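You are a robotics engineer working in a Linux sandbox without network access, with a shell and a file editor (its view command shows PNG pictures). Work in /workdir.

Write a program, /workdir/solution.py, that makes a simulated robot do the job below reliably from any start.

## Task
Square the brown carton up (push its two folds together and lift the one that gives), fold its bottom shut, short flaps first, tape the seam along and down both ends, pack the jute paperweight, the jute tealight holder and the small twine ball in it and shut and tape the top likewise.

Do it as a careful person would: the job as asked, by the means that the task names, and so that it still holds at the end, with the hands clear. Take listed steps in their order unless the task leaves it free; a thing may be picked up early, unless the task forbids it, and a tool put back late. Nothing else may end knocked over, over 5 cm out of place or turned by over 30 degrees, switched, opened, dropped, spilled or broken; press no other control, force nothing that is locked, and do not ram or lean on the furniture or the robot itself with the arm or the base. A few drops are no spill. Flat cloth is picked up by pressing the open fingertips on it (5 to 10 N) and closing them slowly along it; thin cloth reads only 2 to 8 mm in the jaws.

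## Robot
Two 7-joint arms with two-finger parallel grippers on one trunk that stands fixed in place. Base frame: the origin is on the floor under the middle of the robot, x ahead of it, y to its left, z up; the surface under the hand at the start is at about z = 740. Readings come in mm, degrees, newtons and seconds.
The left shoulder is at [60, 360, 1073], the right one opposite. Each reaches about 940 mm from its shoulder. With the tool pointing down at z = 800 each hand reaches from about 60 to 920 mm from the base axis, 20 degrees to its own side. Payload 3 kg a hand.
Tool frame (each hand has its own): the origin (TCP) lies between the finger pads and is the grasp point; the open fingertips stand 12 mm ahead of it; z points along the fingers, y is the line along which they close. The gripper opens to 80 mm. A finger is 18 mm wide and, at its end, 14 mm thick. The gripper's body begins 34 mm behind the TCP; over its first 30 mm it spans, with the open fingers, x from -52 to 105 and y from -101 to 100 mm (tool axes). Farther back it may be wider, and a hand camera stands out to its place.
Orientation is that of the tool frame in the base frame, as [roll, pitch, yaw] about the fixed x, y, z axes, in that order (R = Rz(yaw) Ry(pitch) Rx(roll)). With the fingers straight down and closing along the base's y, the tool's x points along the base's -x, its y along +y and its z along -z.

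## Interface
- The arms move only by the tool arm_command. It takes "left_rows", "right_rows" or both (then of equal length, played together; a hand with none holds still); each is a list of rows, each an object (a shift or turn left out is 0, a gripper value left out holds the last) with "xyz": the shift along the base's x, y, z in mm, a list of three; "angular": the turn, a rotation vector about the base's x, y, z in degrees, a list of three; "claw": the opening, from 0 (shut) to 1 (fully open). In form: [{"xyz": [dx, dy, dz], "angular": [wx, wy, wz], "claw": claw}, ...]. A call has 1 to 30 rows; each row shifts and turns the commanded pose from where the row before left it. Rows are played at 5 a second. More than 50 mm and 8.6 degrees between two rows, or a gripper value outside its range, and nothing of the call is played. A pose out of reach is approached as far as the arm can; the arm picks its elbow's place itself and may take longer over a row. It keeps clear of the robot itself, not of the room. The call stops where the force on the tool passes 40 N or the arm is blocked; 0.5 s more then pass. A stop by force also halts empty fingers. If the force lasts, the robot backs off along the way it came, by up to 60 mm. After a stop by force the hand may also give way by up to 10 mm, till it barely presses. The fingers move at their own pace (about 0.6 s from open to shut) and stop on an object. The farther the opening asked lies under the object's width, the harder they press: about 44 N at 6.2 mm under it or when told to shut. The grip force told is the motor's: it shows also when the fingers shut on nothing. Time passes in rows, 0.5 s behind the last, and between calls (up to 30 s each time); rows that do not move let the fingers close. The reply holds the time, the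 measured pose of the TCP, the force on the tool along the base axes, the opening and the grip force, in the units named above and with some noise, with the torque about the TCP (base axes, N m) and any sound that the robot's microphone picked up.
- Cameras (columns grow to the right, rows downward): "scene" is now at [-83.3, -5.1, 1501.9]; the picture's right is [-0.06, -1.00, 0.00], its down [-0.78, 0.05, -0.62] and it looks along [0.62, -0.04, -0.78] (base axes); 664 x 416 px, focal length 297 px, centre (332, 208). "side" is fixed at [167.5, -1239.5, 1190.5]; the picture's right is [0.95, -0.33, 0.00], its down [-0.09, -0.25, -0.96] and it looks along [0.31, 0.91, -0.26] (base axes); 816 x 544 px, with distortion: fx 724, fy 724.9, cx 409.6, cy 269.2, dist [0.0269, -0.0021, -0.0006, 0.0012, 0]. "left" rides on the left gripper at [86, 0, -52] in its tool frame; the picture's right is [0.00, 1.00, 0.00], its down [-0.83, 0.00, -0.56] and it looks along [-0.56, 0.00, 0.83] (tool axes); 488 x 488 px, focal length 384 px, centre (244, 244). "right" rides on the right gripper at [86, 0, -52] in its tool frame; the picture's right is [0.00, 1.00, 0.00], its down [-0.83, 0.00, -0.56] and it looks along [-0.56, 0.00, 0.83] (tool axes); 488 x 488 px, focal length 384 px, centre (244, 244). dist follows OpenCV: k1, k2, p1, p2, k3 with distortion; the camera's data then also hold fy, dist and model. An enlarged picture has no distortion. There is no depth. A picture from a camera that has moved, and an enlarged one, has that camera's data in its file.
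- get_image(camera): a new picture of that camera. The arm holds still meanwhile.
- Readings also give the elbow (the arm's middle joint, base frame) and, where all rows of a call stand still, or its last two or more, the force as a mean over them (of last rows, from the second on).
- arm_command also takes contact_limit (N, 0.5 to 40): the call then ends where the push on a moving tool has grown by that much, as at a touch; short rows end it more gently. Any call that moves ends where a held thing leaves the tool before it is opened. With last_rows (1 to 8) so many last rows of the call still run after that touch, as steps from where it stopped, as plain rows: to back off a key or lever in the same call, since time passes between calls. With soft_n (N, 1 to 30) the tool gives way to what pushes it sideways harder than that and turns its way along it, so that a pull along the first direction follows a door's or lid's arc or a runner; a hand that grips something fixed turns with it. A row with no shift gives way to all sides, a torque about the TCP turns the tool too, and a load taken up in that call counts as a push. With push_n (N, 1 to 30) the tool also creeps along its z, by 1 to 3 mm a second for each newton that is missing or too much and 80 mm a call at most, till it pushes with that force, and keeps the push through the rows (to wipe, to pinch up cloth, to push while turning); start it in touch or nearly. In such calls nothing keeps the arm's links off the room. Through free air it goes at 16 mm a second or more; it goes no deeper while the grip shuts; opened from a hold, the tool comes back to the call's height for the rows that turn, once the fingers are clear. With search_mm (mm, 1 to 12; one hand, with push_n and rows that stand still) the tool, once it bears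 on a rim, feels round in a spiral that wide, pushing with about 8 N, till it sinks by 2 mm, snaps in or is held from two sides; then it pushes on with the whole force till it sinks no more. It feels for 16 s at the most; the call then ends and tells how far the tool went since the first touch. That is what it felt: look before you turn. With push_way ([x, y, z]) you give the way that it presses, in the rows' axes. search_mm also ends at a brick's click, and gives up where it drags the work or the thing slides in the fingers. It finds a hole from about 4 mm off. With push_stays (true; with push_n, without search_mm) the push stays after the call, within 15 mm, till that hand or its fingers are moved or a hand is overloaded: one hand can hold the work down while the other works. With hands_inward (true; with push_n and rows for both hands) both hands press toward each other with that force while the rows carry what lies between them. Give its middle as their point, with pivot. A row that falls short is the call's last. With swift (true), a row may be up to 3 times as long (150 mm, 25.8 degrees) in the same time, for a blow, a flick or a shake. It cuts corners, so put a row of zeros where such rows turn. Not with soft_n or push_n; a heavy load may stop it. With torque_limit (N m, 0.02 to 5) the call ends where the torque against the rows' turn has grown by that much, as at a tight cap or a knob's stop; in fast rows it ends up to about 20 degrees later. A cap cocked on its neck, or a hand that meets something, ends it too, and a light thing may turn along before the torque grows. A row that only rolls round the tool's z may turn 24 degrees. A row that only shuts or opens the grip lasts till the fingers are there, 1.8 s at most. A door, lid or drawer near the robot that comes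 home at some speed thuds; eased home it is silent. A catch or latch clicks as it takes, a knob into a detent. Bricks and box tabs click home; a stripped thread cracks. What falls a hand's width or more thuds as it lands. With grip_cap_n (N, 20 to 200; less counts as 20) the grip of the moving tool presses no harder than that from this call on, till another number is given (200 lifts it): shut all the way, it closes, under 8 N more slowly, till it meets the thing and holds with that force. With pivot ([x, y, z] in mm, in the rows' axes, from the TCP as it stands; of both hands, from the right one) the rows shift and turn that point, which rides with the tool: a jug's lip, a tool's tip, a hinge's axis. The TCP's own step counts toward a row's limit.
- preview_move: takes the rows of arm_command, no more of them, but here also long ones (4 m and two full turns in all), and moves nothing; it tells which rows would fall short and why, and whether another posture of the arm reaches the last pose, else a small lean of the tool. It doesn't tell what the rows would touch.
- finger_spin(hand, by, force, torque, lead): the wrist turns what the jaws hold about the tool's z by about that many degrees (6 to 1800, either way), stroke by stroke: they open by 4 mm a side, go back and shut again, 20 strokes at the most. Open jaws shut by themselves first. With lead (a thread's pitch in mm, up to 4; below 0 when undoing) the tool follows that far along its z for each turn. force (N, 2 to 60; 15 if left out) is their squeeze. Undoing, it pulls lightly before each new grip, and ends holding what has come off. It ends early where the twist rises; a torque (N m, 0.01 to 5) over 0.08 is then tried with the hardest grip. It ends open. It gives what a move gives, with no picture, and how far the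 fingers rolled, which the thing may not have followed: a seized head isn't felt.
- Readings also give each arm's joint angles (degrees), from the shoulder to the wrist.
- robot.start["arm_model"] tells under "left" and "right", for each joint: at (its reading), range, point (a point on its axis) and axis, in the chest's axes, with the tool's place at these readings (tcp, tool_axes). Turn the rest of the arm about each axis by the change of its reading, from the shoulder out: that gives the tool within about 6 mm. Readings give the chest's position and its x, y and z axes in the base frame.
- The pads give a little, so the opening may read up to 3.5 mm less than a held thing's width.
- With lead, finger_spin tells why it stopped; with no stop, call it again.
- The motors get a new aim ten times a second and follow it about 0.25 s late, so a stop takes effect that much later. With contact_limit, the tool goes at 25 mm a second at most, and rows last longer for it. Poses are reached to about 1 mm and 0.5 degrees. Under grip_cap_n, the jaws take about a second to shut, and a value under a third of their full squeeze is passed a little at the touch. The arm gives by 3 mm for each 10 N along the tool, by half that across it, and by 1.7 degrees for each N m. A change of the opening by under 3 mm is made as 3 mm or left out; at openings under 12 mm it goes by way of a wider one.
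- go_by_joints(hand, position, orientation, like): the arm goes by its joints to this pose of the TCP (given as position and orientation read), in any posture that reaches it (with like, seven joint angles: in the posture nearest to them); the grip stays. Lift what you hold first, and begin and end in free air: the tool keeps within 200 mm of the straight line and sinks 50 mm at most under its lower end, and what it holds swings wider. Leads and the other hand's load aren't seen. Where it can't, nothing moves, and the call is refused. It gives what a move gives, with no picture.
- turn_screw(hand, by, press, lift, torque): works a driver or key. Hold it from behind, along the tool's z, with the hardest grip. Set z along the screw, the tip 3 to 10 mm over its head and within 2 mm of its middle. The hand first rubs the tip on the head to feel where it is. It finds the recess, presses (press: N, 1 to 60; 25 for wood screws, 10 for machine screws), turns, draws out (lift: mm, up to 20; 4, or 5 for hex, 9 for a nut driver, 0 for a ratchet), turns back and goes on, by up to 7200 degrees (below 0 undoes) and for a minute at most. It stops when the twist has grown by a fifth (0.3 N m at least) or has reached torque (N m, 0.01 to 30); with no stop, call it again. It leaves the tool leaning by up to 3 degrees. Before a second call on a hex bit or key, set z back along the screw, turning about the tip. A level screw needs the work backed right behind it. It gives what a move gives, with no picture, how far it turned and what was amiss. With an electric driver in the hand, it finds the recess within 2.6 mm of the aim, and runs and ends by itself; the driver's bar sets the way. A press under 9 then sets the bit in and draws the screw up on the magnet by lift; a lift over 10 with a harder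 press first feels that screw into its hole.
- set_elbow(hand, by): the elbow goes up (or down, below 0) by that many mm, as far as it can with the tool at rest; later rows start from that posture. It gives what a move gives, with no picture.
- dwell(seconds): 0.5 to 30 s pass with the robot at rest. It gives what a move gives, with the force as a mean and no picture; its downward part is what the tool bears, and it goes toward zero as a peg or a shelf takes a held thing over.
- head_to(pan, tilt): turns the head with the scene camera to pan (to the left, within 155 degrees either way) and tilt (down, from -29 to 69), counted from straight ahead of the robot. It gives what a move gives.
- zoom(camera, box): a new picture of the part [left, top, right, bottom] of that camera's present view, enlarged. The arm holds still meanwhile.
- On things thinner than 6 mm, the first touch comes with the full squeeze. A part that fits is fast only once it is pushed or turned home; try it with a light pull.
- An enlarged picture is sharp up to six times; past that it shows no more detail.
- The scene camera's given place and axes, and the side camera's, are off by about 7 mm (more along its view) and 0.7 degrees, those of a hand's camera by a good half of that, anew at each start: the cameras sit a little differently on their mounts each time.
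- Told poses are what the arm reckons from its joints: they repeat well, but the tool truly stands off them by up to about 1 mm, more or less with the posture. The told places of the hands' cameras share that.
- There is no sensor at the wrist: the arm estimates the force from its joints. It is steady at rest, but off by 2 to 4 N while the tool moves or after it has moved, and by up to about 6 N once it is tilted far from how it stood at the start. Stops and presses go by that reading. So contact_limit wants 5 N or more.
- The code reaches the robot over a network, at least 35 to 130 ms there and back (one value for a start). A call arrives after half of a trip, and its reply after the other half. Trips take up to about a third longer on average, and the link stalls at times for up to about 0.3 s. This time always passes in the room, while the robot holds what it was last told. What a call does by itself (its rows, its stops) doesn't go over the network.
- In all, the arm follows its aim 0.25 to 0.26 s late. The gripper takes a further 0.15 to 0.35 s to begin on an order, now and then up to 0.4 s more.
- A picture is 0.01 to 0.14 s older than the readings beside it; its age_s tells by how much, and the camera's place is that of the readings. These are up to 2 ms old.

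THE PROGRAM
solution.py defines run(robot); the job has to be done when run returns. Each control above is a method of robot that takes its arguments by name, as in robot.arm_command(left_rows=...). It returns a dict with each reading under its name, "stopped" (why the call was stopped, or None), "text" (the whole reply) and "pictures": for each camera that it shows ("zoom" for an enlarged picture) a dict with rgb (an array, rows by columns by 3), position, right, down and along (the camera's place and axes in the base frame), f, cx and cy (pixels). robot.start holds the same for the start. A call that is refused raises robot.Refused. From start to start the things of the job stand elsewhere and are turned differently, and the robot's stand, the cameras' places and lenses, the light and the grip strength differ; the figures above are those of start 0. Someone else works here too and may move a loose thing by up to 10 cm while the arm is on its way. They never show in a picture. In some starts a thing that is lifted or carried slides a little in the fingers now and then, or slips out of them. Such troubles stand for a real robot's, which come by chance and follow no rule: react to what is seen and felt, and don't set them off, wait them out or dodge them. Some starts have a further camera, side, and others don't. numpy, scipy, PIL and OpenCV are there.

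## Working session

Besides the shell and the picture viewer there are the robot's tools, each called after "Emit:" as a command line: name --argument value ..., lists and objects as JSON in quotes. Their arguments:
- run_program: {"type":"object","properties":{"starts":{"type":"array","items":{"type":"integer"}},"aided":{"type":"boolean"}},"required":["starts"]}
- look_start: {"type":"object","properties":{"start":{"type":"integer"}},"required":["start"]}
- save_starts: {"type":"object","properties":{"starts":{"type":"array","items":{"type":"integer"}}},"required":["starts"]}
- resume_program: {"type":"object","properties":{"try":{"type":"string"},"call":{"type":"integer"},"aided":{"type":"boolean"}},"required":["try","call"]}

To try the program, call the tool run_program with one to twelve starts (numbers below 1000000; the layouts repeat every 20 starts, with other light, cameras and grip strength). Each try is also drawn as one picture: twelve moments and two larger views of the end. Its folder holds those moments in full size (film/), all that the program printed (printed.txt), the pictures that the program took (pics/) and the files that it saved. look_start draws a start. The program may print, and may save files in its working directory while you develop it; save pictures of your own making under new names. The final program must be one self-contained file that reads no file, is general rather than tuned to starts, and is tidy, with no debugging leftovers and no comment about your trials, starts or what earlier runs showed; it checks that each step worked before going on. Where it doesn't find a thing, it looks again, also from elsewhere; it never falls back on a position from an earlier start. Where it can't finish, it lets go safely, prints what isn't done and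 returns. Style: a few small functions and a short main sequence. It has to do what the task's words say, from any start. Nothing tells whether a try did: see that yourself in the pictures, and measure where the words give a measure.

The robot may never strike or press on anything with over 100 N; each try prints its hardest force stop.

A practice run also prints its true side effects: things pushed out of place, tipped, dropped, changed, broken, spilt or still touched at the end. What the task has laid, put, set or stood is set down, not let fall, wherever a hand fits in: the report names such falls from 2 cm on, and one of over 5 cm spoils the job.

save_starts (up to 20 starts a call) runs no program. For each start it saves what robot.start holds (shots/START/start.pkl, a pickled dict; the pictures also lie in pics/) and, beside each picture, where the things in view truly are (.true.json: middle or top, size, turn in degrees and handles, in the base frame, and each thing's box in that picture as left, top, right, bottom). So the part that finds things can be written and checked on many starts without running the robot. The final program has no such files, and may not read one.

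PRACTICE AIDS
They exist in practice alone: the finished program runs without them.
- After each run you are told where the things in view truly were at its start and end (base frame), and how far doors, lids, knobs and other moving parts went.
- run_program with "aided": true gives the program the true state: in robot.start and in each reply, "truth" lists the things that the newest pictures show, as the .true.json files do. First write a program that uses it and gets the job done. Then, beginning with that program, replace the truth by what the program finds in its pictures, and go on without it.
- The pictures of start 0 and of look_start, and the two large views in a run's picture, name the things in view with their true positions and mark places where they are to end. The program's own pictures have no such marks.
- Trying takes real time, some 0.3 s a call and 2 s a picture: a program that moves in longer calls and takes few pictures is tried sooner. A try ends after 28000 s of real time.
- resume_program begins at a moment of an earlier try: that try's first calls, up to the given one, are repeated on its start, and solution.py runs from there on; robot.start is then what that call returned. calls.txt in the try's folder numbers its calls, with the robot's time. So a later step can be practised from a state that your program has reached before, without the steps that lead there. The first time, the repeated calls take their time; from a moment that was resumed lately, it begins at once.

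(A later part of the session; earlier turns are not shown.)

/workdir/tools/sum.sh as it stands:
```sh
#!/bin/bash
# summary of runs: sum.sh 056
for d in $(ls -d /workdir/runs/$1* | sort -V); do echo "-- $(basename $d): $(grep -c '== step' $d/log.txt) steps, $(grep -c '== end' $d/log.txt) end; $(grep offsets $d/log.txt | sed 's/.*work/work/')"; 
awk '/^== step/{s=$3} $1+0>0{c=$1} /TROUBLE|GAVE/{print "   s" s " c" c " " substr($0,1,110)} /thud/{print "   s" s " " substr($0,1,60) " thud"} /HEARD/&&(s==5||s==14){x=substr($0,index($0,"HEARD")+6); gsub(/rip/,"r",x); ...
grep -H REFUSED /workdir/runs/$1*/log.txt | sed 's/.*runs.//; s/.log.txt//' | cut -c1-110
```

Emit:
run_program --starts '[79,60,61,62,63,65,66,67,68,70,72,73]' --aided true

```text
start 79: the program ran to its end; ended at 1033 s after 552 calls; force stops 0; side effects: none; picture: runs/078_start79/film.png
truly, at the start (base frame, mm): brown carton middle [561.0, -79.0, 742.0], turned -95.0 degrees; jute paperweight middle [667.0, 205.0, 765.0], turned 102.0 degrees; brown carton inside top [517.0, -75.0, 828.0], turned -95.0 degrees; jute tealight holder middle [765.0, 226.0, 769.0], turned 102.0 degrees; small twine ball middle [569.0, 184.0, 770.0], turned 102.0 degrees; brown carton back wall middle [548.0, -248.0, 752.0], turned to 178.0 degrees (shut 90.0, open 0.0); brown carton back bottom flap middle [454.0, -241.0, 752.0], turned to 0.0 degrees (shut 90.0, open 0.0); brown carton front bottom flap middle [468.0, -71.0, 742.0], turned to 0.0 degrees (shut 90.0, open 0.0); brown carton left wall middle [564.0, -44.0, 749.0], turned to 2.0 degrees (shut 90.0, open 0.0); brown carton left bottom flap middle [475.0, -37.0, 749.0], turned to 0.0 degrees (shut 90.0, open 0.0); brown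 carton right bottom flap middle [455.0, -276.0, 745.0], turned to -0.0 degrees (shut 90.0, open 0.0); brown carton back top flap middle [641.0, -256.0, 752.0], turned to 0.0 degrees (shut 90.0, open 0.0); brown carton front top flap middle [655.0, -86.0, 742.0], turned to 0.0 degrees (shut 90.0, open 0.0); brown carton left top flap middle [654.0, -51.0, 749.0], turned to 0.0 degrees (shut 90.0, open 0.0); carton leaflet middle [822.0, -152.0, 873.0], turned -101.0 degrees; project board middle [667.0, 205.0, 744.0], turned 102.0 degrees
truly, at the end (base frame, mm): brown carton middle [487.0, -187.0, 792.0], turned -89.0 degrees; jute paperweight middle [421.0, -97.0, 764.0], turned -177.0 degrees; brown carton inside top [400.0, -189.0, 748.0], turned -89.0 degrees; jute tealight holder middle [428.0, -264.0, 767.0], turned 115.0 degrees; small twine ball middle [422.0, -192.0, 764.0], turned 117.0 degrees; red tape gun middle [545.0, -553.0, 769.0], turned 4.0 degrees; brown carton right wall middle [402.0, -313.0, 792.0], turned to 88.2 degrees (shut 90.0, open 0.0); brown carton right top flap middle [400.0, -270.0, 839.0], turned to 90.0 degrees (shut 90.0, open 0.0); brown carton front top flap middle [444.0, -188.0, 843.0], turned to 90.1 degrees (shut 90.0, open 0.0); brown carton right bottom flap middle [400.0, -270.0, 745.0], turned to 89.7 degrees (shut 90.0, open 0.0); brown carton back top flap middle [357.0, -194.0, 843.0], turned to 90.3 degrees (shut 90.0, open 0.0)
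truly, parts that move: brown carton back wall turns from 90 (shut) to 0 (open) degrees: 178 at the start, 49.7 to 178 on the way, 91.8 at the end; brown carton back bottom flap turns from 90 (shut) to 0 (open) degrees: 0 at the start, -1.2 to 90.3 on the way, 90 at the end; brown carton front bottom flap turns from 90 (shut) to 0 (open) degrees: 0 at the start, -2.1 to 90 on the way, 90 at the end; brown carton left wall turns from 90 (shut) to 0 (open) degrees: 2 at the start, 2 to 130.3 on the way, 88.2 at the end; brown carton left bottom flap turns from 90 (shut) to 0 (open) degrees: 0 at the start, -3.6 to 121.4 on the way, 89.7 at the end; brown carton right bottom flap turns from 90 (shut) to 0 (open) degrees: -0 at the start, -0.4 to 124.7 on the way, 89.7 at the end; brown carton back top flap turns from 90 (shut) to 0 (open) degrees: 0 at the start, -2 to 90.3 on the way, 90.3 at the end; brown carton front top flap turns from 90 (shut) to 0 (open) degrees: 0 at the start, -0.3 to 90.2 on the way, 90.1 at the end

start 60: the program ran to its end; ended at 1032 s after 554 calls; force stops 0; side effects: none; picture: runs/078_start60/film.png
truly, at the start (base frame, mm): brown carton middle [547.0, -151.0, 742.0], turned -83.0 degrees; jute paperweight middle [496.0, 182.0, 765.0], turned 20.0 degrees; brown carton inside top [503.0, -156.0, 828.0], turned -83.0 degrees; jute tealight holder middle [530.0, 88.0, 769.0], turned 20.0 degrees; small twine ball middle [462.0, 276.0, 770.0], turned 20.0 degrees; brown carton back bottom flap middle [474.0, -330.0, 752.0], turned to 0.0 degrees (shut 90.0, open 0.0); brown carton back wall middle [568.0, -319.0, 752.0], turned to 178.0 degrees (shut 90.0, open 0.0); brown carton front bottom flap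 middle [454.0, -162.0, 742.0], turned to 0.0 degrees (shut 90.0, open 0.0); brown carton left bottom flap middle [454.0, -126.0, 749.0], turned to 0.0 degrees (shut 90.0, open 0.0); brown carton left wall middle [543.0, -116.0, 749.0], turned to 2.0 degrees (shut 90.0, open 0.0); brown carton back top flap middle [661.0, -308.0, 752.0], turned to 0.0 degrees (shut 90.0, open 0.0); project board middle [496.0, 182.0, 744.0], turned 20.0 degrees; brown carton front top flap middle [640.0, -139.0, 742.0], turned to 0.0 degrees (shut 90.0, open 0.0); brown carton left top flap middle [632.0, -105.0, 749.0], turned to 0.0 degrees (shut 90.0, open 0.0); red tape gun middle [483.0, -567.0, 769.0], turned 0.0 degrees; carton leaflet middle [802.0, -151.0, 873.0], turned -77.0 degrees
truly, at the end (base frame, mm): brown carton middle [473.0, -188.0, 792.0], turned -91.0 degrees; jute paperweight middle [409.0, -96.0, 764.0], turned 1.0 degrees; brown carton inside top [386.0, -187.0, 748.0], turned -91.0 degrees; jute tealight holder middle [411.0, -268.0, 767.0], turned 42.0 degrees; small twine ball middle [405.0, -190.0, 764.0], turned 42.0 degrees; red tape gun middle [483.0, -567.0, 769.0], turned 0.0 degrees; brown carton right wall middle [384.0, -311.0, 792.0], turned to 88.2 degrees (shut 90.0, open 0.0); brown carton right top flap middle [384.0, -268.0, 839.0], turned to 90.0 degrees (shut 90.0, open 0.0); brown carton front top flap middle [430.0, -187.0, 843.0], turned to 90.2 degrees (shut 90.0, open 0.0); brown carton back top flap middle [342.0, -191.0, 843.0], turned to 90.3 degrees (shut 90.0, open 0.0); lining kit tray middle [610.0, 708.0, 758.0], turned -90.0 degrees
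truly, parts that move: brown carton back bottom flap turns from 90 (shut) to 0 (open) degrees: 0 at the start, 0 to 90.2 on the way, 90 at the end; brown carton back wall turns from 90 (shut) to 0 (open) degrees: 178 at the start, 49.7 to 178 on the way, 91.8 at the end; brown carton front bottom flap turns from 90 (shut) to 0 (open) degrees: 0 at the start, -1.7 to 90.3 on the way, 90 at the end; brown carton left bottom flap turns from 90 (shut) to 0 (open) degrees: 0 at the start, -3.1 to 122.9 on the way, 89.7 at the end; brown carton left wall turns from 90 (shut) to 0 (open) degrees: 2 at the start, 2 to 130.4 on the way, 88.2 at the end; brown carton back top flap turns from 90 (shut) to 0 (open) degrees: 0 at the start, -1.6 to 90.3 on the way, 90.3 at the end; brown carton front top flap turns from 90 (shut) to 0 (open) degrees: 0 at the start, 0 to 90.3 on the way, 90.2 at the end; brown carton left top flap turns from 90 (shut) to 0 (open) degrees: 0 at the start, -1.3 to 124.6 on the way, 90 at the end

start 61: the program ran to its end; ended at 1012 s after 528 calls; force stops 1, the hardest at 40 N; side effects: small twine ball was let fall 3 cm into its place; picture: runs/078_start61/film.png
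truly, at the start (base frame, mm): jute paperweight middle [431.0, 269.0, 765.0], turned -32.0 degrees; brown carton inside top [375.0, -90.0, 828.0], turned -90.0 degrees; jute tealight holder middle [378.0, 184.0, 769.0], turned -32.0 degrees; small twine ball middle [484.0, 354.0, 770.0], turned -32.0 degrees; carton leaflet middle [715.0, -145.0, 873.0], turned -90.0 degrees; project board middle [431.0, 269.0, 744.0], turned -32.0 degrees; brown carton back top flap middle [514.0, -260.0, 752.0], turned to 0.0 degrees (shut 90.0, open 0.0); brown carton back wall middle [420.0, -260.0, 752.0], turned to 178.0 degrees (shut 90.0, open 0.0); brown carton front top flap middle [514.0, -90.0, 742.0], turned to 0.0 degrees (shut 90.0, open 0.0); brown carton right wall middle [420.0, -295.0, 745.0], turned to 2.0 degrees (shut 90.0, open 0.0); brown carton left top flap middle [510.0, -55.0, 749.0], turned to 0.0 degrees (shut 90.0, open 0.0); brown carton left wall middle [420.0, -55.0, 749.0], turned to 2.0 degrees (shut 90.0, open 0.0); brown carton back bottom flap middle [326.0, -260.0, 752.0], turned to 0.0 degrees (shut 90.0, open 0.0); brown carton right bottom flap middle [330.0, -295.0, 745.0], turned to -0.0 degrees (shut 90.0, open 0.0); red tape gun middle [450.0, -480.0, 769.0], turned 0.0 degrees; brown carton front bottom flap middle [326.0, -90.0, 742.0], turned to 0.0 degrees (shut 90.0, open 0.0)
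truly, at the end (base frame, mm): brown carton middle [473.0, -189.0, 792.0], turned -90.0 degrees; jute paperweight middle [408.0, -98.0, 764.0], turned 2.0 degrees; brown carton inside top [386.0, -189.0, 748.0], turned -90.0 degrees; jute tealight holder middle [414.0, -264.0, 767.0], turned -11.0 degrees; small twine ball middle [405.0, -195.0, 764.0], turned -16.0 degrees; red tape gun middle [450.0, -479.0, 769.0], turned 1.0 degrees; brown carton right top flap middle [385.0, -270.0, 839.0], turned to 90.0 degrees (shut 90.0, open 0.0); brown carton right wall middle [386.0, -313.0, 792.0], turned to 88.2 degrees (shut 90.0, open 0.0); brown carton back top flap middle [343.0, -194.0, 843.0], turned to 90.3 degrees (shut 90.0, open 0.0); brown carton front top flap middle [430.0, -189.0, 843.0], turned to 90.2 degrees (shut 90.0, open 0.0); brown carton right bottom flap middle [385.0, -270.0, 745.0], turned to 89.7 degrees (shut 90.0, open 0.0); brown carton back wall middle [299.0, -194.0, 792.0], turned to 91.8 degrees (shut 90.0, open 0.0); brown carton left top flap middle [387.0, -113.0, 839.0], turned to 90.0 degrees (shut 90.0, open 0.0); brown carton back bottom flap middle [343.0, -194.0, 742.0], turned to 90.0 degrees (shut 90.0, open 0.0); brown carton front bottom flap middle [430.0, -189.0, 742.0], turned to 90.0 degrees (shut 90.0, open 0.0); lining kit tray middle [560.0, 758.0, 758.0], turned -90.0 degrees
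truly, parts that move: brown carton back top flap turns from 90 (shut) to 0 (open) degrees: 0 at the start, -2.4 to 90.3 on the way, 90.3 at the end; brown carton back wall turns from 90 (shut) to 0 (open) degrees: 178 at the start, 54.9 to 178 on the way, 91.8 at the end; brown carton front top flap turns from 90 (shut) to 0 (open) degrees: 0 at the start, 0 to 90.3 on the way, 90.2 at the end; brown carton right wall turns from 90 (shut) to 0 (open) degrees: 2 at the start, 2 to 125.1 on the way, 88.2 at the end; brown carton left top flap turns from 90 (shut) to 0 (open) degrees: 0 at the start, -1.1 to 122.1 on the way, 90 at the end; brown carton left wall turns from 90 (shut) to 0 (open) degrees: 2 at the start, 2 to 125.1 on the way, 88.2 at the end; brown carton back bottom flap turns from 90 (shut) to 0 (open) degrees: 0 at the start, 0 to 90.3 on the way, 90 at the end; brown carton right bottom flap turns from 90 (shut) to 0 (open) degrees: -0 at the start, -0 to 123.8 on the way, 89.7 at the end

start 62: the program ran to its end; ended at 689 s after 407 calls; force stops 0; side effects: none; picture: runs/078_start62/film.png
truly, at the start (base frame, mm): brown carton middle [409.0, -45.0, 742.0], turned -104.0 degrees; jute paperweight middle [471.0, 290.0, 765.0], turned -45.0 degrees; brown carton inside top [366.0, -34.0, 828.0], turned -104.0 degrees; jute tealight holder middle [401.0, 219.0, 769.0], turned -45.0 degrees; small twine ball middle [542.0, 361.0, 770.0], turned -45.0 degrees; carton leaflet middle [683.0, -95.0, 873.0], turned -89.0 degrees; project board middle [471.0, 290.0, 744.0], turned -45.0 degrees; brown carton front top flap middle [500.0, -68.0, 742.0], turned to 0.0 degrees (shut 90.0, open 0.0); brown carton left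 top flap middle [505.0, -33.0, 749.0], turned to 0.0 degrees (shut 90.0, open 0.0); brown carton back top flap middle [459.0, -232.0, 752.0], turned to 0.0 degrees (shut 90.0, open 0.0); brown carton left wall middle [418.0, -11.0, 749.0], turned to 2.0 degrees (shut 90.0, open 0.0); brown carton back wall middle [368.0, -210.0, 752.0], turned to 178.0 degrees (shut 90.0, open 0.0); red tape gun middle [478.0, -407.0, 769.0], turned -7.0 degrees; brown carton left bottom flap middle [331.0, 11.0, 749.0], turned to 0.0 degrees (shut 90.0, open 0.0); brown carton front bottom flap middle [318.0, -22.0, 742.0], turned to 0.0 degrees (shut 90.0, open 0.0)
truly, at the end (base frame, mm): brown carton middle [299.0, -154.0, 876.0], turned -88.0 degrees; jute paperweight middle [471.0, 290.0, 765.0], turned -45.0 degrees; brown carton inside top [386.0, -151.0, 921.0], turned -88.0 degrees; jute tealight holder middle [401.0, 219.0, 769.0], turned -45.0 degrees; small twine ball middle [542.0, 361.0, 770.0], turned -45.0 degrees; red tape gun middle [373.0, -397.0, 827.0], turned -92.0 degrees; brown carton right wall middle [390.0, -274.0, 876.0], turned to 89.3 degrees (shut 90.0, open 0.0); brown carton right bottom flap middle [389.0, -231.0, 923.0], turned to 90.0 degrees (shut 90.0, open 0.0); lining kit tray middle [560.0, 808.0, 758.0], turned -90.0 degrees
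truly, parts that move: brown carton front top flap turns from 90 (shut) to 0 (open) degrees: 0 at the start, -0.1 to 1.4 on the way, 0.5 at the end; brown carton left top flap turns from 90 (shut) to 0 (open) degrees: 0 at the start, 0 to 0 on the way, -0 at the end; brown carton back top flap turns from 90 (shut) to 0 (open) degrees: 0 at the start, 0 to 1.9 on the way, 1.2 at the end; brown carton left wall turns from 90 (shut) to 0 (open) degrees: 2 at the start, 2 to 128.6 on the way, 89.3 at the end; brown carton back wall turns from 90 (shut) to 0 (open) degrees: 178 at the start, 51.5 to 178 on the way, 90.7 at the end; brown carton left bottom flap turns from 90 (shut) to 0 (open) degrees: 0 at the start, -3.5 to 123.6 on the way, 90 at the end; brown carton front bottom flap turns from 90 (shut) to 0 (open) degrees: 0 at the start, -3.1 to 90.3 on the way, 90.3 at the end; brown carton back bottom flap turns from 90 (shut) to 0 (open) degrees: 0 at the start, -0.4 to 90.3 on the way, 90.2 at the end
Trouble: the arm was stopped (stopped in row 5 (right hand): the held thing left the tool; the commanded pose is now the measured one).
Trouble: the tape gun could not be made out.
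Trouble: the hand met the gun.
GAVE UP 5

start 63: the program ran to its end; ended at 1171 s after 623 calls; force stops 0; side effects: none; picture: runs/078_start63/film.png
truly, at the start (base frame, mm): jute paperweight middle [505.0, 95.0, 765.0], turned -153.0 degrees; brown carton inside top [425.0, -240.0, 828.0], turned -90.0 degrees; jute tealight holder middle [459.0, 184.0, 769.0], turned -153.0 degrees; small twine ball middle [551.0, 6.0, 770.0], turned -153.0 degrees; project board middle [505.0, 95.0, 744.0], turned -153.0 degrees; brown carton back top flap middle [564.0, -410.0, 752.0], turned to 0.0 degrees (shut 90.0, open 0.0); brown carton back wall middle [470.0, -410.0, 752.0], turned to 178.0 degrees (shut 90.0, open 0.0); carton leaflet middle [765.0, -295.0, 873.0], turned -90.0 degrees; brown carton front top flap middle [564.0, -240.0, 742.0], turned to 0.0 degrees (shut 90.0, open 0.0); brown carton left top flap middle [560.0, -205.0, 749.0], turned to 0.0 degrees (shut 90.0, open 0.0); brown carton right top flap middle [560.0, -445.0, 745.0], turned to -0.0 degrees (shut 90.0, open 0.0); brown carton left wall middle [470.0, -205.0, 749.0], turned to 2.0 degrees (shut 90.0, open 0.0); brown carton right wall middle [470.0, -445.0, 745.0], turned to 2.0 degrees (shut 90.0, open 0.0); brown carton back bottom flap middle [376.0, -410.0, 752.0], turned to 0.0 degrees (shut 90.0, open 0.0); brown carton front bottom flap middle [376.0, -240.0, 742.0], turned to 0.0 degrees (shut 90.0, open 0.0); brown carton left bottom flap middle [380.0, -205.0, 749.0], turned to 0.0 degrees (shut 90.0, open 0.0)
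truly, at the end (base frame, mm): brown carton middle [472.0, -189.0, 792.0], turned -92.0 degrees; jute paperweight middle [412.0, -94.0, 764.0], turned 178.0 degrees; brown carton inside top [386.0, -185.0, 748.0], turned -92.0 degrees; jute tealight holder middle [408.0, -267.0, 767.0], turned -121.0 degrees; small twine ball middle [407.0, -185.0, 764.0], turned -125.0 degrees; red tape gun middle [499.0, -629.0, 769.0], turned 1.0 degrees; brown carton right wall middle [380.0, -308.0, 792.0], turned to 89.4 degrees (shut 90.0, open 0.0); brown carton right top flap middle [382.0, -265.0, 839.0], turned to 90.0 degrees (shut 90.0, open 0.0); lining kit tray middle [610.0, 608.0, 758.0], turned -90.0 degrees
truly, parts that move: brown carton back top flap turns from 90 (shut) to 0 (open) degrees: 0 at the start, -2.4 to 90.3 on the way, 90.3 at the end; brown carton back wall turns from 90 (shut) to 0 (open) degrees: 178 at the start, 49.4 to 178 on the way, 90.6 at the end; brown carton front top flap turns from 90 (shut) to 0 (open) degrees: 0 at the start, 0 to 90.3 on the way, 90.2 at the end; brown carton left top flap turns from 90 (shut) to 0 (open) degrees: 0 at the start, -0.7 to 123.4 on the way, 90 at the end; brown carton right top flap turns from 90 (shut) to 0 (open) degrees: -0 at the start, -2 to 124.1 on the way, 90 at the end; brown carton left wall turns from 90 (shut) to 0 (open) degrees: 2 at the start, 2 to 130.6 on the way, 89.4 at the end; brown carton right wall turns from 90 (shut) to 0 (open) degrees: 2 at the start, 2 to 130.6 on the way, 89.4 at the end; brown carton back bottom flap turns from 90 (shut) to 0 (open) degrees: 0 at the start, 0 to 90.2 on the way, 90 at the end
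Trouble: the arm was stopped (stopped in row 4 (right hand): the held thing left the tool; the commanded pose is now the measured one).

start 65: the program ran to its end; ended at 1066 s after 551 calls; force stops 0; side effects: none; picture: runs/078_start65/film.png
truly, at the start (base frame, mm): brown carton middle [637.0, -209.0, 742.0], turned -89.0 degrees; jute paperweight middle [703.0, 113.0, 765.0], turned -158.0 degrees; brown carton inside top [592.0, -210.0, 828.0], turned -89.0 degrees; jute tealight holder middle [666.0, 206.0, 769.0], turned -158.0 degrees; small twine ball middle [741.0, 21.0, 770.0], turned -158.0 degrees; project board middle [703.0, 113.0, 744.0], turned -158.0 degrees; brown carton front bottom flap middle [543.0, -211.0, 742.0], turned to 0.0 degrees (shut 90.0, open 0.0); brown carton back bottom flap middle [546.0, -381.0, 752.0], turned to 0.0 degrees (shut 90.0, open 0.0); brown carton left bottom flap middle [546.0, -176.0, 749.0], turned to 0.0 degrees (shut 90.0, open 0.0); brown carton right bottom flap middle [550.0, -416.0, 745.0], turned to -0.0 degrees (shut 90.0, open 0.0); brown carton back wall middle [640.0, -379.0, 752.0], turned to 178.0 degrees (shut 90.0, open 0.0); brown carton left wall middle [636.0, -174.0, 749.0], turned to 2.0 degrees (shut 90.0, open 0.0); brown carton left top flap middle [726.0, -173.0, 749.0], turned to 0.0 degrees (shut 90.0, open 0.0); brown carton front top flap middle [730.0, -208.0, 742.0], turned to 0.0 degrees (shut 90.0, open 0.0); brown carton back top flap middle [733.0, -377.0, 752.0], turned to 0.0 degrees (shut 90.0, open 0.0)
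truly, at the end (base frame, mm): brown carton middle [676.0, -178.0, 792.0], turned -89.0 degrees; jute paperweight middle [609.0, -88.0, 764.0], turned -178.0 degrees; brown carton inside top [589.0, -179.0, 748.0], turned -89.0 degrees; jute tealight holder middle [619.0, -262.0, 767.0], turned -134.0 degrees; small twine ball middle [605.0, -182.0, 764.0], turned -134.0 degrees
truly, parts that move: brown carton front bottom flap turns from 90 (shut) to 0 (open) degrees: 0 at the start, 0 to 90.3 on the way, 90 at the end; brown carton back bottom flap turns from 90 (shut) to 0 (open) degrees: 0 at the start, -1.4 to 90.3 on the way, 90 at the end; brown carton left bottom flap turns from 90 (shut) to 0 (open) degrees: 0 at the start, -3.7 to 126.1 on the way, 89.7 at the end; brown carton right bottom flap turns from 90 (shut) to 0 (open) degrees: -0 at the start, -0.1 to 121.3 on the way, 89.7 at the end; brown carton back wall turns from 90 (shut) to 0 (open) degrees: 178 at the start, 47.3 to 178 on the way, 91.8 at the end; brown carton left wall turns from 90 (shut) to 0 (open) degrees: 2 at the start, 2 to 132.7 on the way, 88.2 at the end; brown carton left top flap turns from 90 (shut) to 0 (open) degrees: 0 at the start, -0.9 to 122.7 on the way, 88.7 at the end; brown carton front top flap turns from 90 (shut) to 0 (open) degrees: 0 at the start, -0.2 to 84.8 on the way, 49.5 at the end
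Trouble: the left hand fell short.
Trouble: the left hand fell short.
Trouble: the left hand fell short.
GAVE UP 14

start 66: the program ran to its end; ended at 1071 s after 551 calls; force stops 1, the hardest at 40 N; side effects: none; picture: runs/078_start66/film.png
truly, at the start (base frame, mm): jute paperweight middle [419.0, 121.0, 765.0], turned -8.0 degrees; brown carton inside top [364.0, -213.0, 828.0], turned -67.0 degrees; jute tealight holder middle [405.0, 22.0, 769.0], turned -8.0 degrees; small twine ball middle [432.0, 220.0, 770.0], turned -8.0 degrees; project board middle [419.0, 121.0, 744.0], turned -8.0 degrees; brown carton back bottom flap middle [387.0, -389.0, 752.0], turned to 0.0 degrees (shut 90.0, open 0.0); brown carton back wall middle [473.0, -352.0, 752.0], turned to 178.0 degrees (shut 90.0, open 0.0); brown carton right bottom flap middle [404.0, -420.0, 745.0], turned to -0.0 degrees (shut 90.0, open 0.0); brown carton right wall middle [487.0, -384.0, 745.0], turned to 2.0 degrees (shut 90.0, open 0.0); brown carton back top flap middle [559.0, -314.0, 752.0], turned to 0.0 degrees (shut 90.0, open 0.0); brown carton right top flap middle [569.0, -348.0, 745.0], turned to -0.0 degrees (shut 90.0, open 0.0); brown carton left top flap middle [474.0, -128.0, 749.0], turned to 0.0 degrees (shut 90.0, open 0.0); brown carton front bottom flap middle [319.0, -233.0, 742.0], turned to 0.0 degrees (shut 90.0, open 0.0); brown carton left bottom flap middle [309.0, -199.0, 749.0], turned to 0.0 degrees (shut 90.0, open 0.0); brown carton left wall middle [391.0, -163.0, 749.0], turned to 2.0 degrees (shut 90.0, open 0.0); brown carton front top flap middle [491.0, -158.0, 742.0], turned to 0.0 degrees (shut 90.0, open 0.0)
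truly, at the end (base frame, mm): brown carton middle [468.0, -279.0, 792.0], turned -88.0 degrees; jute paperweight middle [399.0, -190.0, 764.0], turned 4.0 degrees; brown carton inside top [382.0, -282.0, 748.0], turned -88.0 degrees; jute tealight holder middle [409.0, -361.0, 767.0], turned 29.0 degrees; small twine ball middle [401.0, -282.0, 764.0], turned 29.0 degrees; red tape gun middle [511.0, -571.0, 769.0], turned 11.0 degrees; brown carton right top flap middle [383.0, -363.0, 839.0], turned to 90.0 degrees (shut 90.0, open 0.0); brown carton right wall middle [386.0, -406.0, 792.0], turned to 88.2 degrees (shut 90.0, open 0.0); brown carton front top flap middle [425.0, -280.0, 843.0], turned to 90.2 degrees (shut 90.0, open 0.0); brown carton back top flap middle [338.0, -288.0, 843.0], turned to 90.3 degrees (shut 90.0, open 0.0); brown carton right bottom flap middle [383.0, -363.0, 745.0], turned to 89.7 degrees (shut 90.0, open 0.0); brown carton back wall middle [295.0, -290.0, 792.0], turned to 91.8 degrees (shut 90.0, open 0.0); brown carton front bottom flap middle [425.0, -280.0, 742.0], turned to 90.0 degrees (shut 90.0, open 0.0); brown carton left top flap middle [380.0, -206.0, 839.0], turned to 90.0 degrees (shut 90.0, open 0.0); lining kit tray middle [610.0, 658.0, 758.0], turned -90.0 degrees; brown carton back bottom flap middle [338.0, -288.0, 742.0], turned to 90.0 degrees (shut 90.0, open 0.0)
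truly, parts that move: brown carton back bottom flap turns from 90 (shut) to 0 (open) degrees: 0 at the start, 0 to 90.2 on the way, 90 at the end; brown carton back wall turns from 90 (shut) to 0 (open) degrees: 178 at the start, 54.8 to 178 on the way, 91.8 at the end; brown carton right bottom flap turns from 90 (shut) to 0 (open) degrees: -0 at the start, -0.2 to 127.3 on the way, 89.7 at the end; brown carton right wall turns from 90 (shut) to 0 (open) degrees: 2 at the start, 2 to 125.2 on the way, 88.2 at the end; brown carton back top flap turns from 90 (shut) to 0 (open) degrees: 0 at the start, -6.3 to 90.3 on the way, 90.3 at the end; brown carton right top flap turns from 90 (shut) to 0 (open) degrees: -0 at the start, -1.5 to 124.5 on the way, 90 at the end; brown carton left top flap turns from 90 (shut) to 0 (open) degrees: 0 at the start, -1 to 124.2 on the way, 90 at the end; brown carton front bottom flap turns from 90 (shut) to 0 (open) degrees: 0 at the start, -2 to 90.3 on the way, 90 at the end

start 67: the program ran to its end; ended at 996 s after 530 calls; force stops 0; side effects: none; picture: runs/078_start67/film.png
truly, at the start (base frame, mm): brown carton middle [470.0, -140.0, 742.0], turned -90.0 degrees; jute paperweight middle [566.0, 148.0, 765.0], turned 98.0 degrees; brown carton inside top [425.0, -140.0, 828.0], turned -90.0 degrees; jute tealight holder middle [665.0, 163.0, 769.0], turned 98.0 degrees; small twine ball middle [467.0, 134.0, 770.0], turned 98.0 degrees; carton leaflet middle [765.0, -195.0, 873.0], turned -90.0 degrees; brown carton back top flap middle [564.0, -310.0, 752.0], turned to 0.0 degrees (shut 90.0, open 0.0); brown carton right top flap middle [560.0, -345.0, 745.0], turned to -0.0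 degrees (shut 90.0, open 0.0); brown carton back wall middle [470.0, -310.0, 752.0], turned to 178.0 degrees (shut 90.0, open 0.0); brown carton front top flap middle [564.0, -140.0, 742.0], turned to 0.0 degrees (shut 90.0, open 0.0); brown carton left top flap middle [560.0, -105.0, 749.0], turned to 0.0 degrees (shut 90.0, open 0.0); brown carton right wall middle [470.0, -345.0, 745.0], turned to 2.0 degrees (shut 90.0, open 0.0); project board middle [566.0, 148.0, 744.0], turned 98.0 degrees; brown carton left wall middle [470.0, -105.0, 749.0], turned to 2.0 degrees (shut 90.0, open 0.0); brown carton back bottom flap middle [376.0, -310.0, 752.0], turned to 0.0 degrees (shut 90.0, open 0.0); brown carton right bottom flap middle [380.0, -345.0, 745.0], turned to -0.0 degrees (shut 90.0, open 0.0)
truly, at the end (base frame, mm): brown carton middle [473.0, -192.0, 792.0], turned -91.0 degrees; jute paperweight middle [408.0, -100.0, 764.0], turned -179.0 degrees; brown carton inside top [387.0, -190.0, 748.0], turned -91.0 degrees; jute tealight holder middle [409.0, -271.0, 767.0], turned 120.0 degrees; small twine ball middle [406.0, -197.0, 764.0], turned 120.0 degrees; red tape gun middle [502.0, -530.0, 769.0], turned 0.0 degrees; brown carton right top flap middle [384.0, -272.0, 839.0], turned to 90.0 degrees (shut 90.0, open 0.0); brown carton right wall middle [384.0, -315.0, 792.0], turned to 88.2 degrees (shut 90.0, open 0.0); brown carton front top flap middle [430.0, -191.0, 843.0], turned to 90.2 degrees (shut 90.0, open 0.0); brown carton right bottom flap middle [384.0, -272.0, 745.0], turned to 89.7 degrees (shut 90.0, open 0.0); brown carton back top flap middle [343.0, -195.0, 843.0], turned to 90.3 degrees (shut 90.0, open 0.0); brown carton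 back wall middle [300.0, -194.0, 792.0], turned to 91.8 degrees (shut 90.0, open 0.0); lining kit tray middle [610.0, 708.0, 758.0], turned -90.0 degrees; brown carton front bottom flap middle [430.0, -191.0, 742.0], turned to 90.0 degrees (shut 90.0, open 0.0)
truly, parts that move: brown carton back top flap turns from 90 (shut) to 0 (open) degrees: 0 at the start, -3.4 to 90.3 on the way, 90.3 at the end; brown carton right top flap turns from 90 (shut) to 0 (open) degrees: -0 at the start, -1.8 to 124.6 on the way, 90 at the end; brown carton back wall turns from 90 (shut) to 0 (open) degrees: 178 at the start, 49.5 to 178 on the way, 91.8 at the end; brown carton front top flap turns from 90 (shut) to 0 (open) degrees: 0 at the start, 0 to 90.3 on the way, 90.2 at the end; brown carton left top flap turns from 90 (shut) to 0 (open) degrees: 0 at the start, -1 to 123.2 on the way, 90 at the end; brown carton right wall turns from 90 (shut) to 0 (open) degrees: 2 at the start, 2 to 130.5 on the way, 88.2 at the end; brown carton left wall turns from 90 (shut) to 0 (open) degrees: 2 at the start, 2 to 130.5 on the way, 88.2 at the end; brown carton back bottom flap turns from 90 (shut) to 0 (open) degrees: 0 at the start, -0.3 to 90.3 on the way, 90 at the end

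start 68: the program ran to its end; ended at 1322 s after 706 calls; force stops 0; side effects: none; picture: runs/078_start68/film.png
truly, at the start (base frame, mm): jute paperweight middle [751.0, 112.0, 765.0], turned 35.0 degrees; brown carton inside top [621.0, -238.0, 828.0], turned -61.0 degrees; jute tealight holder middle [809.0, 31.0, 769.0], turned 35.0 degrees; small twine ball middle [693.0, 194.0, 770.0], turned 35.0 degrees; project board middle [751.0, 112.0, 744.0], turned 35.0 degrees; brown carton back bottom flap middle [660.0, -411.0, 752.0], turned to 0.0 degrees (shut 90.0, open 0.0); brown carton right bottom flap middle [680.0, -440.0, 745.0], turned to -0.0 degrees (shut 90.0, open 0.0); brown carton front bottom flap middle [578.0, -262.0, 742.0], turned to 0.0 degrees (shut 90.0, open 0.0); brown carton left bottom flap middle [564.0, -229.0, 749.0], turned to 0.0 degrees (shut 90.0, open 0.0); brown carton back wall middle [742.0, -366.0, 752.0], turned to 178.0 degrees (shut 90.0, open 0.0); brown carton right wall middle [759.0, -397.0, 745.0], turned to 2.0 degrees (shut 90.0, open 0.0); brown carton left wall middle [643.0, -186.0, 749.0], turned to 2.0 degrees (shut 90.0, open 0.0); red tape gun middle [719.0, -593.0, 769.0], turned 19.0 degrees; brown carton left top flap middle [722.0, -143.0, 749.0], turned to 0.0 degrees (shut 90.0, open 0.0); brown carton back top flap middle [824.0, -320.0, 752.0], turned to 0.0 degrees (shut 90.0, open 0.0); brown carton right top flap middle [838.0, -353.0, 745.0], turned to -0.0 degrees (shut 90.0, open 0.0)
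truly, at the end (base frame, mm): brown carton middle [672.0, -143.0, 792.0], turned -90.0 degrees; jute paperweight middle [610.0, -52.0, 764.0], turned 1.0 degrees; brown carton inside top [586.0, -143.0, 748.0], turned -90.0 degrees; jute tealight holder middle [603.0, -223.0, 767.0], turned 47.0 degrees; small twine ball middle [605.0, -145.0, 764.0], turned 56.0 degrees; red tape gun middle [720.0, -595.0, 769.0], turned 19.0 degrees; brown carton right wall middle [585.0, -267.0, 792.0], turned to 88.3 degrees (shut 90.0, open 0.0); brown carton right top flap middle [584.0, -224.0, 839.0], turned to 90.0 degrees (shut 90.0, open 0.0)
truly, parts that move: brown carton back bottom flap turns from 90 (shut) to 0 (open) degrees: 0 at the start, -1.5 to 90.3 on the way, 90 at the end; brown carton right bottom flap turns from 90 (shut) to 0 (open) degrees: -0 at the start, -0.3 to 120.5 on the way, 89.7 at the end; brown carton front bottom flap turns from 90 (shut) to 0 (open) degrees: 0 at the start, 0 to 90.3 on the way, 90 at the end; brown carton left bottom flap turns from 90 (shut) to 0 (open) degrees: 0 at the start, -4.1 to 125.5 on the way, 89.7 at the end; brown carton back wall turns from 90 (shut) to 0 (open) degrees: 178 at the start, 47.5 to 178 on the way, 91.7 at the end; brown carton right wall turns from 90 (shut) to 0 (open) degrees: 2 at the start, 2 to 132.5 on the way, 88.3 at the end; brown carton left wall turns from 90 (shut) to 0 (open) degrees: 2 at the start, 2 to 132.5 on the way, 88.3 at the end; brown carton left top flap turns from 90 (shut) to 0 (open) degrees: 0 at the start, -1 to 124.4 on the way, 90 at the end
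Trouble: the arm was stopped (stopped in row 3 (right hand): the held thing left the tool; the commanded pose is now the measured one).

start 70: the program ran to its end; ended at 1274 s after 639 calls; force stops 1, the hardest at 40 N; side effects: none; picture: runs/078_start70/film.png
truly, at the start (base frame, mm): brown carton middle [678.0, -224.0, 742.0], turned -71.0 degrees; jute paperweight middle [644.0, 161.0, 765.0], turned -171.0 degrees; brown carton inside top [636.0, -238.0, 828.0], turned -71.0 degrees; jute tealight holder middle [628.0, 260.0, 769.0], turned -171.0 degrees; small twine ball middle [660.0, 62.0, 770.0], turned -171.0 degrees; project board middle [644.0, 161.0, 744.0], turned -171.0 degrees; brown carton front bottom flap middle [589.0, -254.0, 742.0], turned to 0.0 degrees (shut 90.0, open 0.0); brown carton left bottom flap middle [581.0, -219.0, 749.0], turned to 0.0 degrees (shut 90.0, open 0.0); brown carton back bottom flap middle [643.0, -415.0, 752.0], turned to 0.0 degrees (shut 90.0, open 0.0); brown carton right bottom flap middle [658.0, -447.0, 745.0], turned to -0.0 degrees (shut 90.0, open 0.0); brown carton left wall middle [667.0, -191.0, 749.0], turned to 2.0 degrees (shut 90.0, open 0.0); brown carton back wall middle [732.0, -385.0, 752.0], turned to 178.0 degrees (shut 90.0, open 0.0); brown carton left top flap middle [752.0, -162.0, 749.0], turned to 0.0 degrees (shut 90.0, open 0.0); brown carton front top flap middle [767.0, -194.0, 742.0], turned to 0.0 degrees (shut 90.0, open 0.0); brown carton back top flap middle [821.0, -355.0, 752.0], turned to 0.0 degrees (shut 90.0, open 0.0); red tape gun middle [702.0, -570.0, 769.0], turned -10.0 degrees
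truly, at the end (base frame, mm): brown carton middle [628.0, -147.0, 792.0], turned -90.0 degrees; jute paperweight middle [563.0, -56.0, 764.0], turned -179.0 degrees; brown carton inside top [541.0, -147.0, 748.0], turned -90.0 degrees; jute tealight holder middle [566.0, -230.0, 767.0], turned -155.0 degrees; small twine ball middle [560.0, -150.0, 764.0], turned -153.0 degrees; red tape gun middle [703.0, -572.0, 769.0], turned -11.0 degrees; brown carton right top flap middle [539.0, -228.0, 839.0], turned to 90.0 degrees (shut 90.0, open 0.0)
truly, parts that move: brown carton front bottom flap turns from 90 (shut) to 0 (open) degrees: 0 at the start, 0 to 90.2 on the way, 90 at the end; brown carton left bottom flap turns from 90 (shut) to 0 (open) degrees: 0 at the start, -4.1 to 121.8 on the way, 89.7 at the end; brown carton back bottom flap turns from 90 (shut) to 0 (open) degrees: 0 at the start, -1.5 to 90.3 on the way, 90 at the end; brown carton right bottom flap turns from 90 (shut) to 0 (open) degrees: -0 at the start, -0.1 to 123.4 on the way, 89.7 at the end; brown carton left wall turns from 90 (shut) to 0 (open) degrees: 2 at the start, 2 to 125.4 on the way, 88.2 at the end; brown carton back wall turns from 90 (shut) to 0 (open) degrees: 178 at the start, 54.6 to 178 on the way, 91.8 at the end; brown carton left top flap turns from 90 (shut) to 0 (open) degrees: 0 at the start, -1.3 to 124.3 on the way, 90 at the end; brown carton front top flap turns from 90 (shut) to 0 (open) degrees: 0 at the start, -0.4 to 90.3 on the way, 90.2 at the end

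start 72: the program ran to its end; ended at 999 s after 535 calls; force stops 0; side effects: none; picture: runs/078_start72/film.png
truly, at the start (base frame, mm): jute paperweight middle [551.0, 145.0, 765.0], turned -92.0 degrees; brown carton inside top [375.0, -140.0, 828.0], turned -90.0 degrees; jute tealight holder middle [451.0, 148.0, 769.0], turned -92.0 degrees; small twine ball middle [651.0, 142.0, 770.0], turned -92.0 degrees; carton leaflet middle [715.0, -195.0, 873.0], turned -90.0 degrees; project board middle [551.0, 145.0, 744.0], turned -92.0 degrees; brown carton back top flap middle [514.0, -310.0, 752.0], turned to 0.0 degrees (shut 90.0, open 0.0); brown carton front top flap middle [514.0, -140.0, 742.0], turned to 0.0 degrees (shut 90.0, open 0.0); brown carton right top flap middle [510.0, -345.0, 745.0], turned to -0.0 degrees (shut 90.0, open 0.0); brown carton left top flap middle [510.0, -105.0, 749.0], turned to 0.0 degrees (shut 90.0, open 0.0); brown carton back wall middle [420.0, -310.0, 752.0], turned to 178.0 degrees (shut 90.0, open 0.0); brown carton right wall middle [420.0, -345.0, 745.0], turned to 2.0 degrees (shut 90.0, open 0.0); brown carton left wall middle [420.0, -105.0, 749.0], turned to 2.0 degrees (shut 90.0, open 0.0); brown carton back bottom flap middle [326.0, -310.0, 752.0], turned to 0.0 degrees (shut 90.0, open 0.0); brown carton front bottom flap middle [326.0, -140.0, 742.0], turned to 0.0 degrees (shut 90.0, open 0.0); brown carton right bottom flap middle [330.0, -345.0, 745.0], turned to -0.0 degrees (shut 90.0, open 0.0)
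truly, at the end (base frame, mm): brown carton middle [472.0, -180.0, 792.0], turned -89.0 degrees; jute paperweight middle [401.0, -96.0, 763.0], turned 2.0 degrees; brown carton inside top [386.0, -181.0, 748.0], turned -89.0 degrees; jute tealight holder middle [411.0, -265.0, 767.0], turned -61.0 degrees; small twine ball middle [405.0, -186.0, 764.0], turned -68.0 degrees; red tape gun middle [452.0, -531.0, 769.0], turned 0.0 degrees; brown carton right top flap middle [385.0, -262.0, 839.0], turned to 90.0 degrees (shut 90.0, open 0.0); brown carton right wall middle [387.0, -306.0, 792.0], turned to 88.2 degrees (shut 90.0, open 0.0); brown carton right bottom flap middle [385.0, -262.0, 745.0], turned to 89.7 degrees (shut 90.0, open 0.0); brown carton back top flap middle [342.0, -187.0, 843.0], turned to 90.3 degrees (shut 90.0, open 0.0); brown carton front top flap middle [429.0, -181.0, 843.0], turned to 90.2 degrees (shut 90.0, open 0.0); lining kit tray middle [560.0, 708.0, 758.0], turned -90.0 degrees; brown carton back wall middle [299.0, -187.0, 792.0], turned to 91.8 degrees (shut 90.0, open 0.0)
truly, parts that move: brown carton back top flap turns from 90 (shut) to 0 (open) degrees: 0 at the start, -3.8 to 90.3 on the way, 90.3 at the end; brown carton front top flap turns from 90 (shut) to 0 (open) degrees: 0 at the start, -0.2 to 90.3 on the way, 90.2 at the end; brown carton right top flap turns from 90 (shut) to 0 (open) degrees: -0 at the start, -1.9 to 124.1 on the way, 90 at the end; brown carton left top flap turns from 90 (shut) to 0 (open) degrees: 0 at the start, -0.7 to 122.1 on the way, 90 at the end; brown carton back wall turns from 90 (shut) to 0 (open) degrees: 178 at the start, 50.5 to 178 on the way, 91.8 at the end; brown carton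 right wall turns from 90 (shut) to 0 (open) degrees: 2 at the start, 2 to 129.5 on the way, 88.2 at the end; brown carton left wall turns from 90 (shut) to 0 (open) degrees: 2 at the start, 2 to 129.5 on the way, 88.2 at the end; brown carton back bottom flap turns from 90 (shut) to 0 (open) degrees: 0 at the start, 0 to 90.3 on the way, 90 at the end

start 73: the program ran to its end; ended at 1025 s after 528 calls; force stops 0; side effects: none; picture: runs/078_start73/film.png
truly, at the start (base frame, mm): brown carton middle [523.0, -182.0, 742.0], turned -85.0 degrees; jute paperweight middle [645.0, 161.0, 765.0], turned 138.0 degrees; brown carton inside top [478.0, -185.0, 828.0], turned -85.0 degrees; jute tealight holder middle [712.0, 235.0, 769.0], turned 138.0 degrees; small twine ball middle [577.0, 87.0, 770.0], turned 138.0 degrees; brown carton back top flap middle [631.0, -343.0, 752.0], turned to 0.0 degrees (shut 90.0, open 0.0); brown carton right top flap middle [630.0, -378.0, 745.0], turned to -0.0 degrees (shut 90.0, open 0.0); brown carton back wall middle [537.0, -351.0, 752.0], turned to 178.0 degrees (shut 90.0, open 0.0); brown carton right wall middle [540.0, -386.0, 745.0], turned to 2.0 degrees (shut 90.0, open 0.0); brown carton front top flap middle [616.0, -173.0, 742.0], turned to 0.0 degrees (shut 90.0, open 0.0); brown carton left top flap middle [609.0, -139.0, 749.0], turned to 0.0 degrees (shut 90.0, open 0.0); carton leaflet middle [883.0, -286.0, 873.0], turned -94.0 degrees; brown carton back bottom flap middle [444.0, -359.0, 752.0], turned to 0.0 degrees (shut 90.0, open 0.0); brown carton left wall middle [519.0, -147.0, 749.0], turned to 2.0 degrees (shut 90.0, open 0.0); brown carton right bottom flap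 middle [451.0, -393.0, 745.0], turned to -0.0 degrees (shut 90.0, open 0.0); brown carton front bottom flap middle [429.0, -190.0, 742.0], turned to 0.0 degrees (shut 90.0, open 0.0)
truly, at the end (base frame, mm): brown carton middle [542.0, -216.0, 792.0], turned -90.0 degrees; jute paperweight middle [478.0, -125.0, 764.0], turned -179.0 degrees; brown carton inside top [455.0, -215.0, 748.0], turned -90.0 degrees; jute tealight holder middle [483.0, -298.0, 767.0], turned 158.0 degrees; small twine ball middle [475.0, -219.0, 764.0], turned 157.0 degrees; red tape gun middle [603.0, -627.0, 769.0], turned -14.0 degrees; brown carton right wall middle [454.0, -340.0, 792.0], turned to 88.2 degrees (shut 90.0, open 0.0); brown carton right top flap middle [453.0, -297.0, 839.0], turned to 90.0 degrees (shut 90.0, open 0.0)
truly, parts that move: brown carton back top flap turns from 90 (shut) to 0 (open) degrees: 0 at the start, -2.9 to 90.3 on the way, 90.3 at the end; brown carton right top flap turns from 90 (shut) to 0 (open) degrees: -0 at the start, -2.1 to 124.5 on the way, 90 at the end; brown carton back wall turns from 90 (shut) to 0 (open) degrees: 178 at the start, 49.1 to 178 on the way, 91.8 at the end; brown carton right wall turns from 90 (shut) to 0 (open) degrees: 2 at the start, 2 to 130.9 on the way, 88.2 at the end; brown carton front top flap turns from 90 (shut) to 0 (open) degrees: 0 at the start, 0 to 90.2 on the way, 90.1 at the end; brown carton left top flap turns from 90 (shut) to 0 (open) degrees: 0 at the start, -1.5 to 123.7 on the way, 90 at the end; brown carton back bottom flap turns from 90 (shut) to 0 (open) degrees: 0 at the start, -1.1 to 90.3 on the way, 90 at the end; brown carton left wall turns from 90 (shut) to 0 (open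) degrees: 2 at the start, 2 to 130.9 on the way, 88.2 at the end
```

```bash
cd /workdir; tools/sum.sh 078;  grep -H "STOP" runs/078*/log.txt | grep -v "contact\|push on" | sed 's/runs.078_//; s/.log.txt//; s/|.*STOP//' | cut -c1-190
```

```text
-- 078_start60: 16 steps, 1 end; work [ 385. -170.] flat [ 455. -236.]
   g44.3 <5.9> r <15.6> r r <7.0> rrrrr r <6.4> r S <5.9> r <14.2> r r <7.0> rrrr r <9.3> r S
    min57 min57 min58
-- 078_start61: 16 steps, 1 end; work [ 385. -170.] flat [ 390.  -164.9]
   g34.4 <5.5> r <18.3> r r <7.7> rrrrr r <8.8> r S <7.0> r <16.2> r r <8.4> rrrrrr r <9.4> r S
    min49 min51 min58
-- 078_start62: 6 steps, 0 end; work [ 385.  -157.4] flat [ 375.  -115.6]
   s5 c286 TROUBLE the arm was stopped (stopped in row 5 (right hand): the held thing left the tool; the commanded pose i
   s5 c345 TROUBLE the tape gun could not be made out
   s5 c395 TROUBLE the hand met the gun
   s5 c407 GAVE UP 5
   g25.1 <6.3> r <18.6> r r <6.4> rrrrr r <7.9> r S
-- 078_start63: 16 steps, 1 end; work [ 385. -170.] flat [ 410.  -321.7]
   s5 c262 TROUBLE the arm was stopped (stopped in row 4 (right hand): the held thing left the tool; the commanded pose i
   g32.4 <6.4> <6.2> r <18.2> r r <8.4> rrrrr r <10.0> r S <6.7> r <14.8> r r <9.2> rrrr r <9.8> r S
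    min37 min55 min49
-- 078_start65: 15 steps, 0 end; work [ 582.2 -163.8] flat [ 565.2 -292.8]
   s14 c499 TROUBLE the left hand fell short
   s14 c519 TROUBLE the left hand fell short
   s14 c539 TROUBLE the left hand fell short
   s14 c551 GAVE UP 14
   g38.4 <4.1> r <19.4> r r <5.9> rrrrr r <14.7> r S
    min43 min56
-- 078_start66: 16 steps, 1 end; work [ 385.  -270.3] flat [ 375.  -282.6]
   g40.8 <6.2> r <15.1> r r <6.3> rrrrr r <7.3> r S <6.4> r <14.0> r r <7.7> rrrrrr r <11.5> r S
    min46 min57 min56
-- 078_start67: 16 steps, 1 end; work [ 385. -170.] flat [ 440.  -215.1]
   g25.4 <5.7> r <15.9> r r <8.2> rrrrr r <9.5> r S <6.8> r <18.5> r r <7.8> rrrrr r <10.5> r S
    min40 min54 min53
-- 078_start68: 16 steps, 1 end; work [ 585.8 -150. ] flat [ 568.8 -290.7]
   s14 560 roll:871 arm R[635 -579 955] F[1 -1 0] w0.0 | btf=87 Ftf thud
   s14 c569 TROUBLE the arm was stopped (stopped in row 3 (right hand): the held thing left the tool; the commanded pose i
   g28.7 <3.6> r <19.9> r r <6.7> rrrrr r <14.5> r r S <6.2> thudST <5.7> r <16.0> r r <7.3> rrrr r <14.6> r Sr S
    min43 min59 min60
-- 078_start70: 16 steps, 1 end; work [ 541.5 -150. ] flat [ 518.6 -296.6]
   g31.9 <5.4> r <17.5> r r <6.3> rrrr r <11.5> r S <6.7> r <16.9> r r <7.9> rrrrr r <12.4> r S
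    min47 min62 min54
-- 078_start72: 16 steps, 1 end; work [ 385. -170.] flat [ 390.  -216.4]
   g28.3 <5.6> r <16.7> r r <6.7> rrrrrr r <5.5> r S <6.9> r <16.5> r r <6.3> rrrr r <8.3> r Sr S
    min48 min52 min59
-- 078_start73: 16 steps, 1 end; work [ 453.2 -201.9] flat [ 458.2 -263.3]
   g38.2 <6.4> r <19.8> r r <9.8> rrrrr r <5.9> r S <6.8> r <14.8> r r <9.5> rrrr r <11.5> r S
    min37 min59 min51
-- 078_start79: 16 steps, 1 end; work [ 404.7 -172.8] flat [ 455.  -160.7]
   g39.9 <5.9> r <15.8> r r <10.1> rrrrr r <9.5> r S <6.7> r <13.0> r r <8.0> rrrrr r <11.6> r S
    min55 min54 min60
078_start65:312 REFUSED go_by_joints left [ 350.  600. 1080.] (it found no way there; nothing moved)
start61:92 follow_folds:603 arm L[393 13 779] F[-1 3 0] w63.9 R[405 -382 850] F[2 -3 0] w63.9  stopped in row 8 (right hand): the force on the tool passed its limit at 40 N (the reading
start62:277 roll:871 arm R[388 -414 1053] F[-1 1 0] w0.0  stopped in row 5 (right hand): the held thing left the tool; the commanded pose is now the
start62:395 grasp_gun:796 arm R[394 -81 941] F[0 1 3] w77.0  stopped in row 1 (right hand): the force on the tool changed by as much as was asked; the
start63:253 tape:949 arm R[459 -647 923] F[-2 1 0] w0.0  stopped in row 4 (right hand): the held thing left the tool; the commanded pose is now the
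start66:113 follow_folds:603 arm L[371 -108 781] F[-2 1 -3] w64.0 R[386 -499 853] F[1 -1 -1] w64.0  stopped in row 8 (right hand): the force on the tool passed its limit at 40 N (the reading
start68:560 roll:871 arm R[635 -579 955] F[1 -1 0] w0.0  stopped in row 3 (right hand): the held thing left the tool; the commanded pose is now the
start70:113 follow_folds:603 arm L[522 -115 775] F[-1 4 -1] w64.0 R[528 -512 848] F[0 -2 0] w64.0  stopped in row 8 (right hand): the force on the tool passed its limit at 40 N (the reading
```

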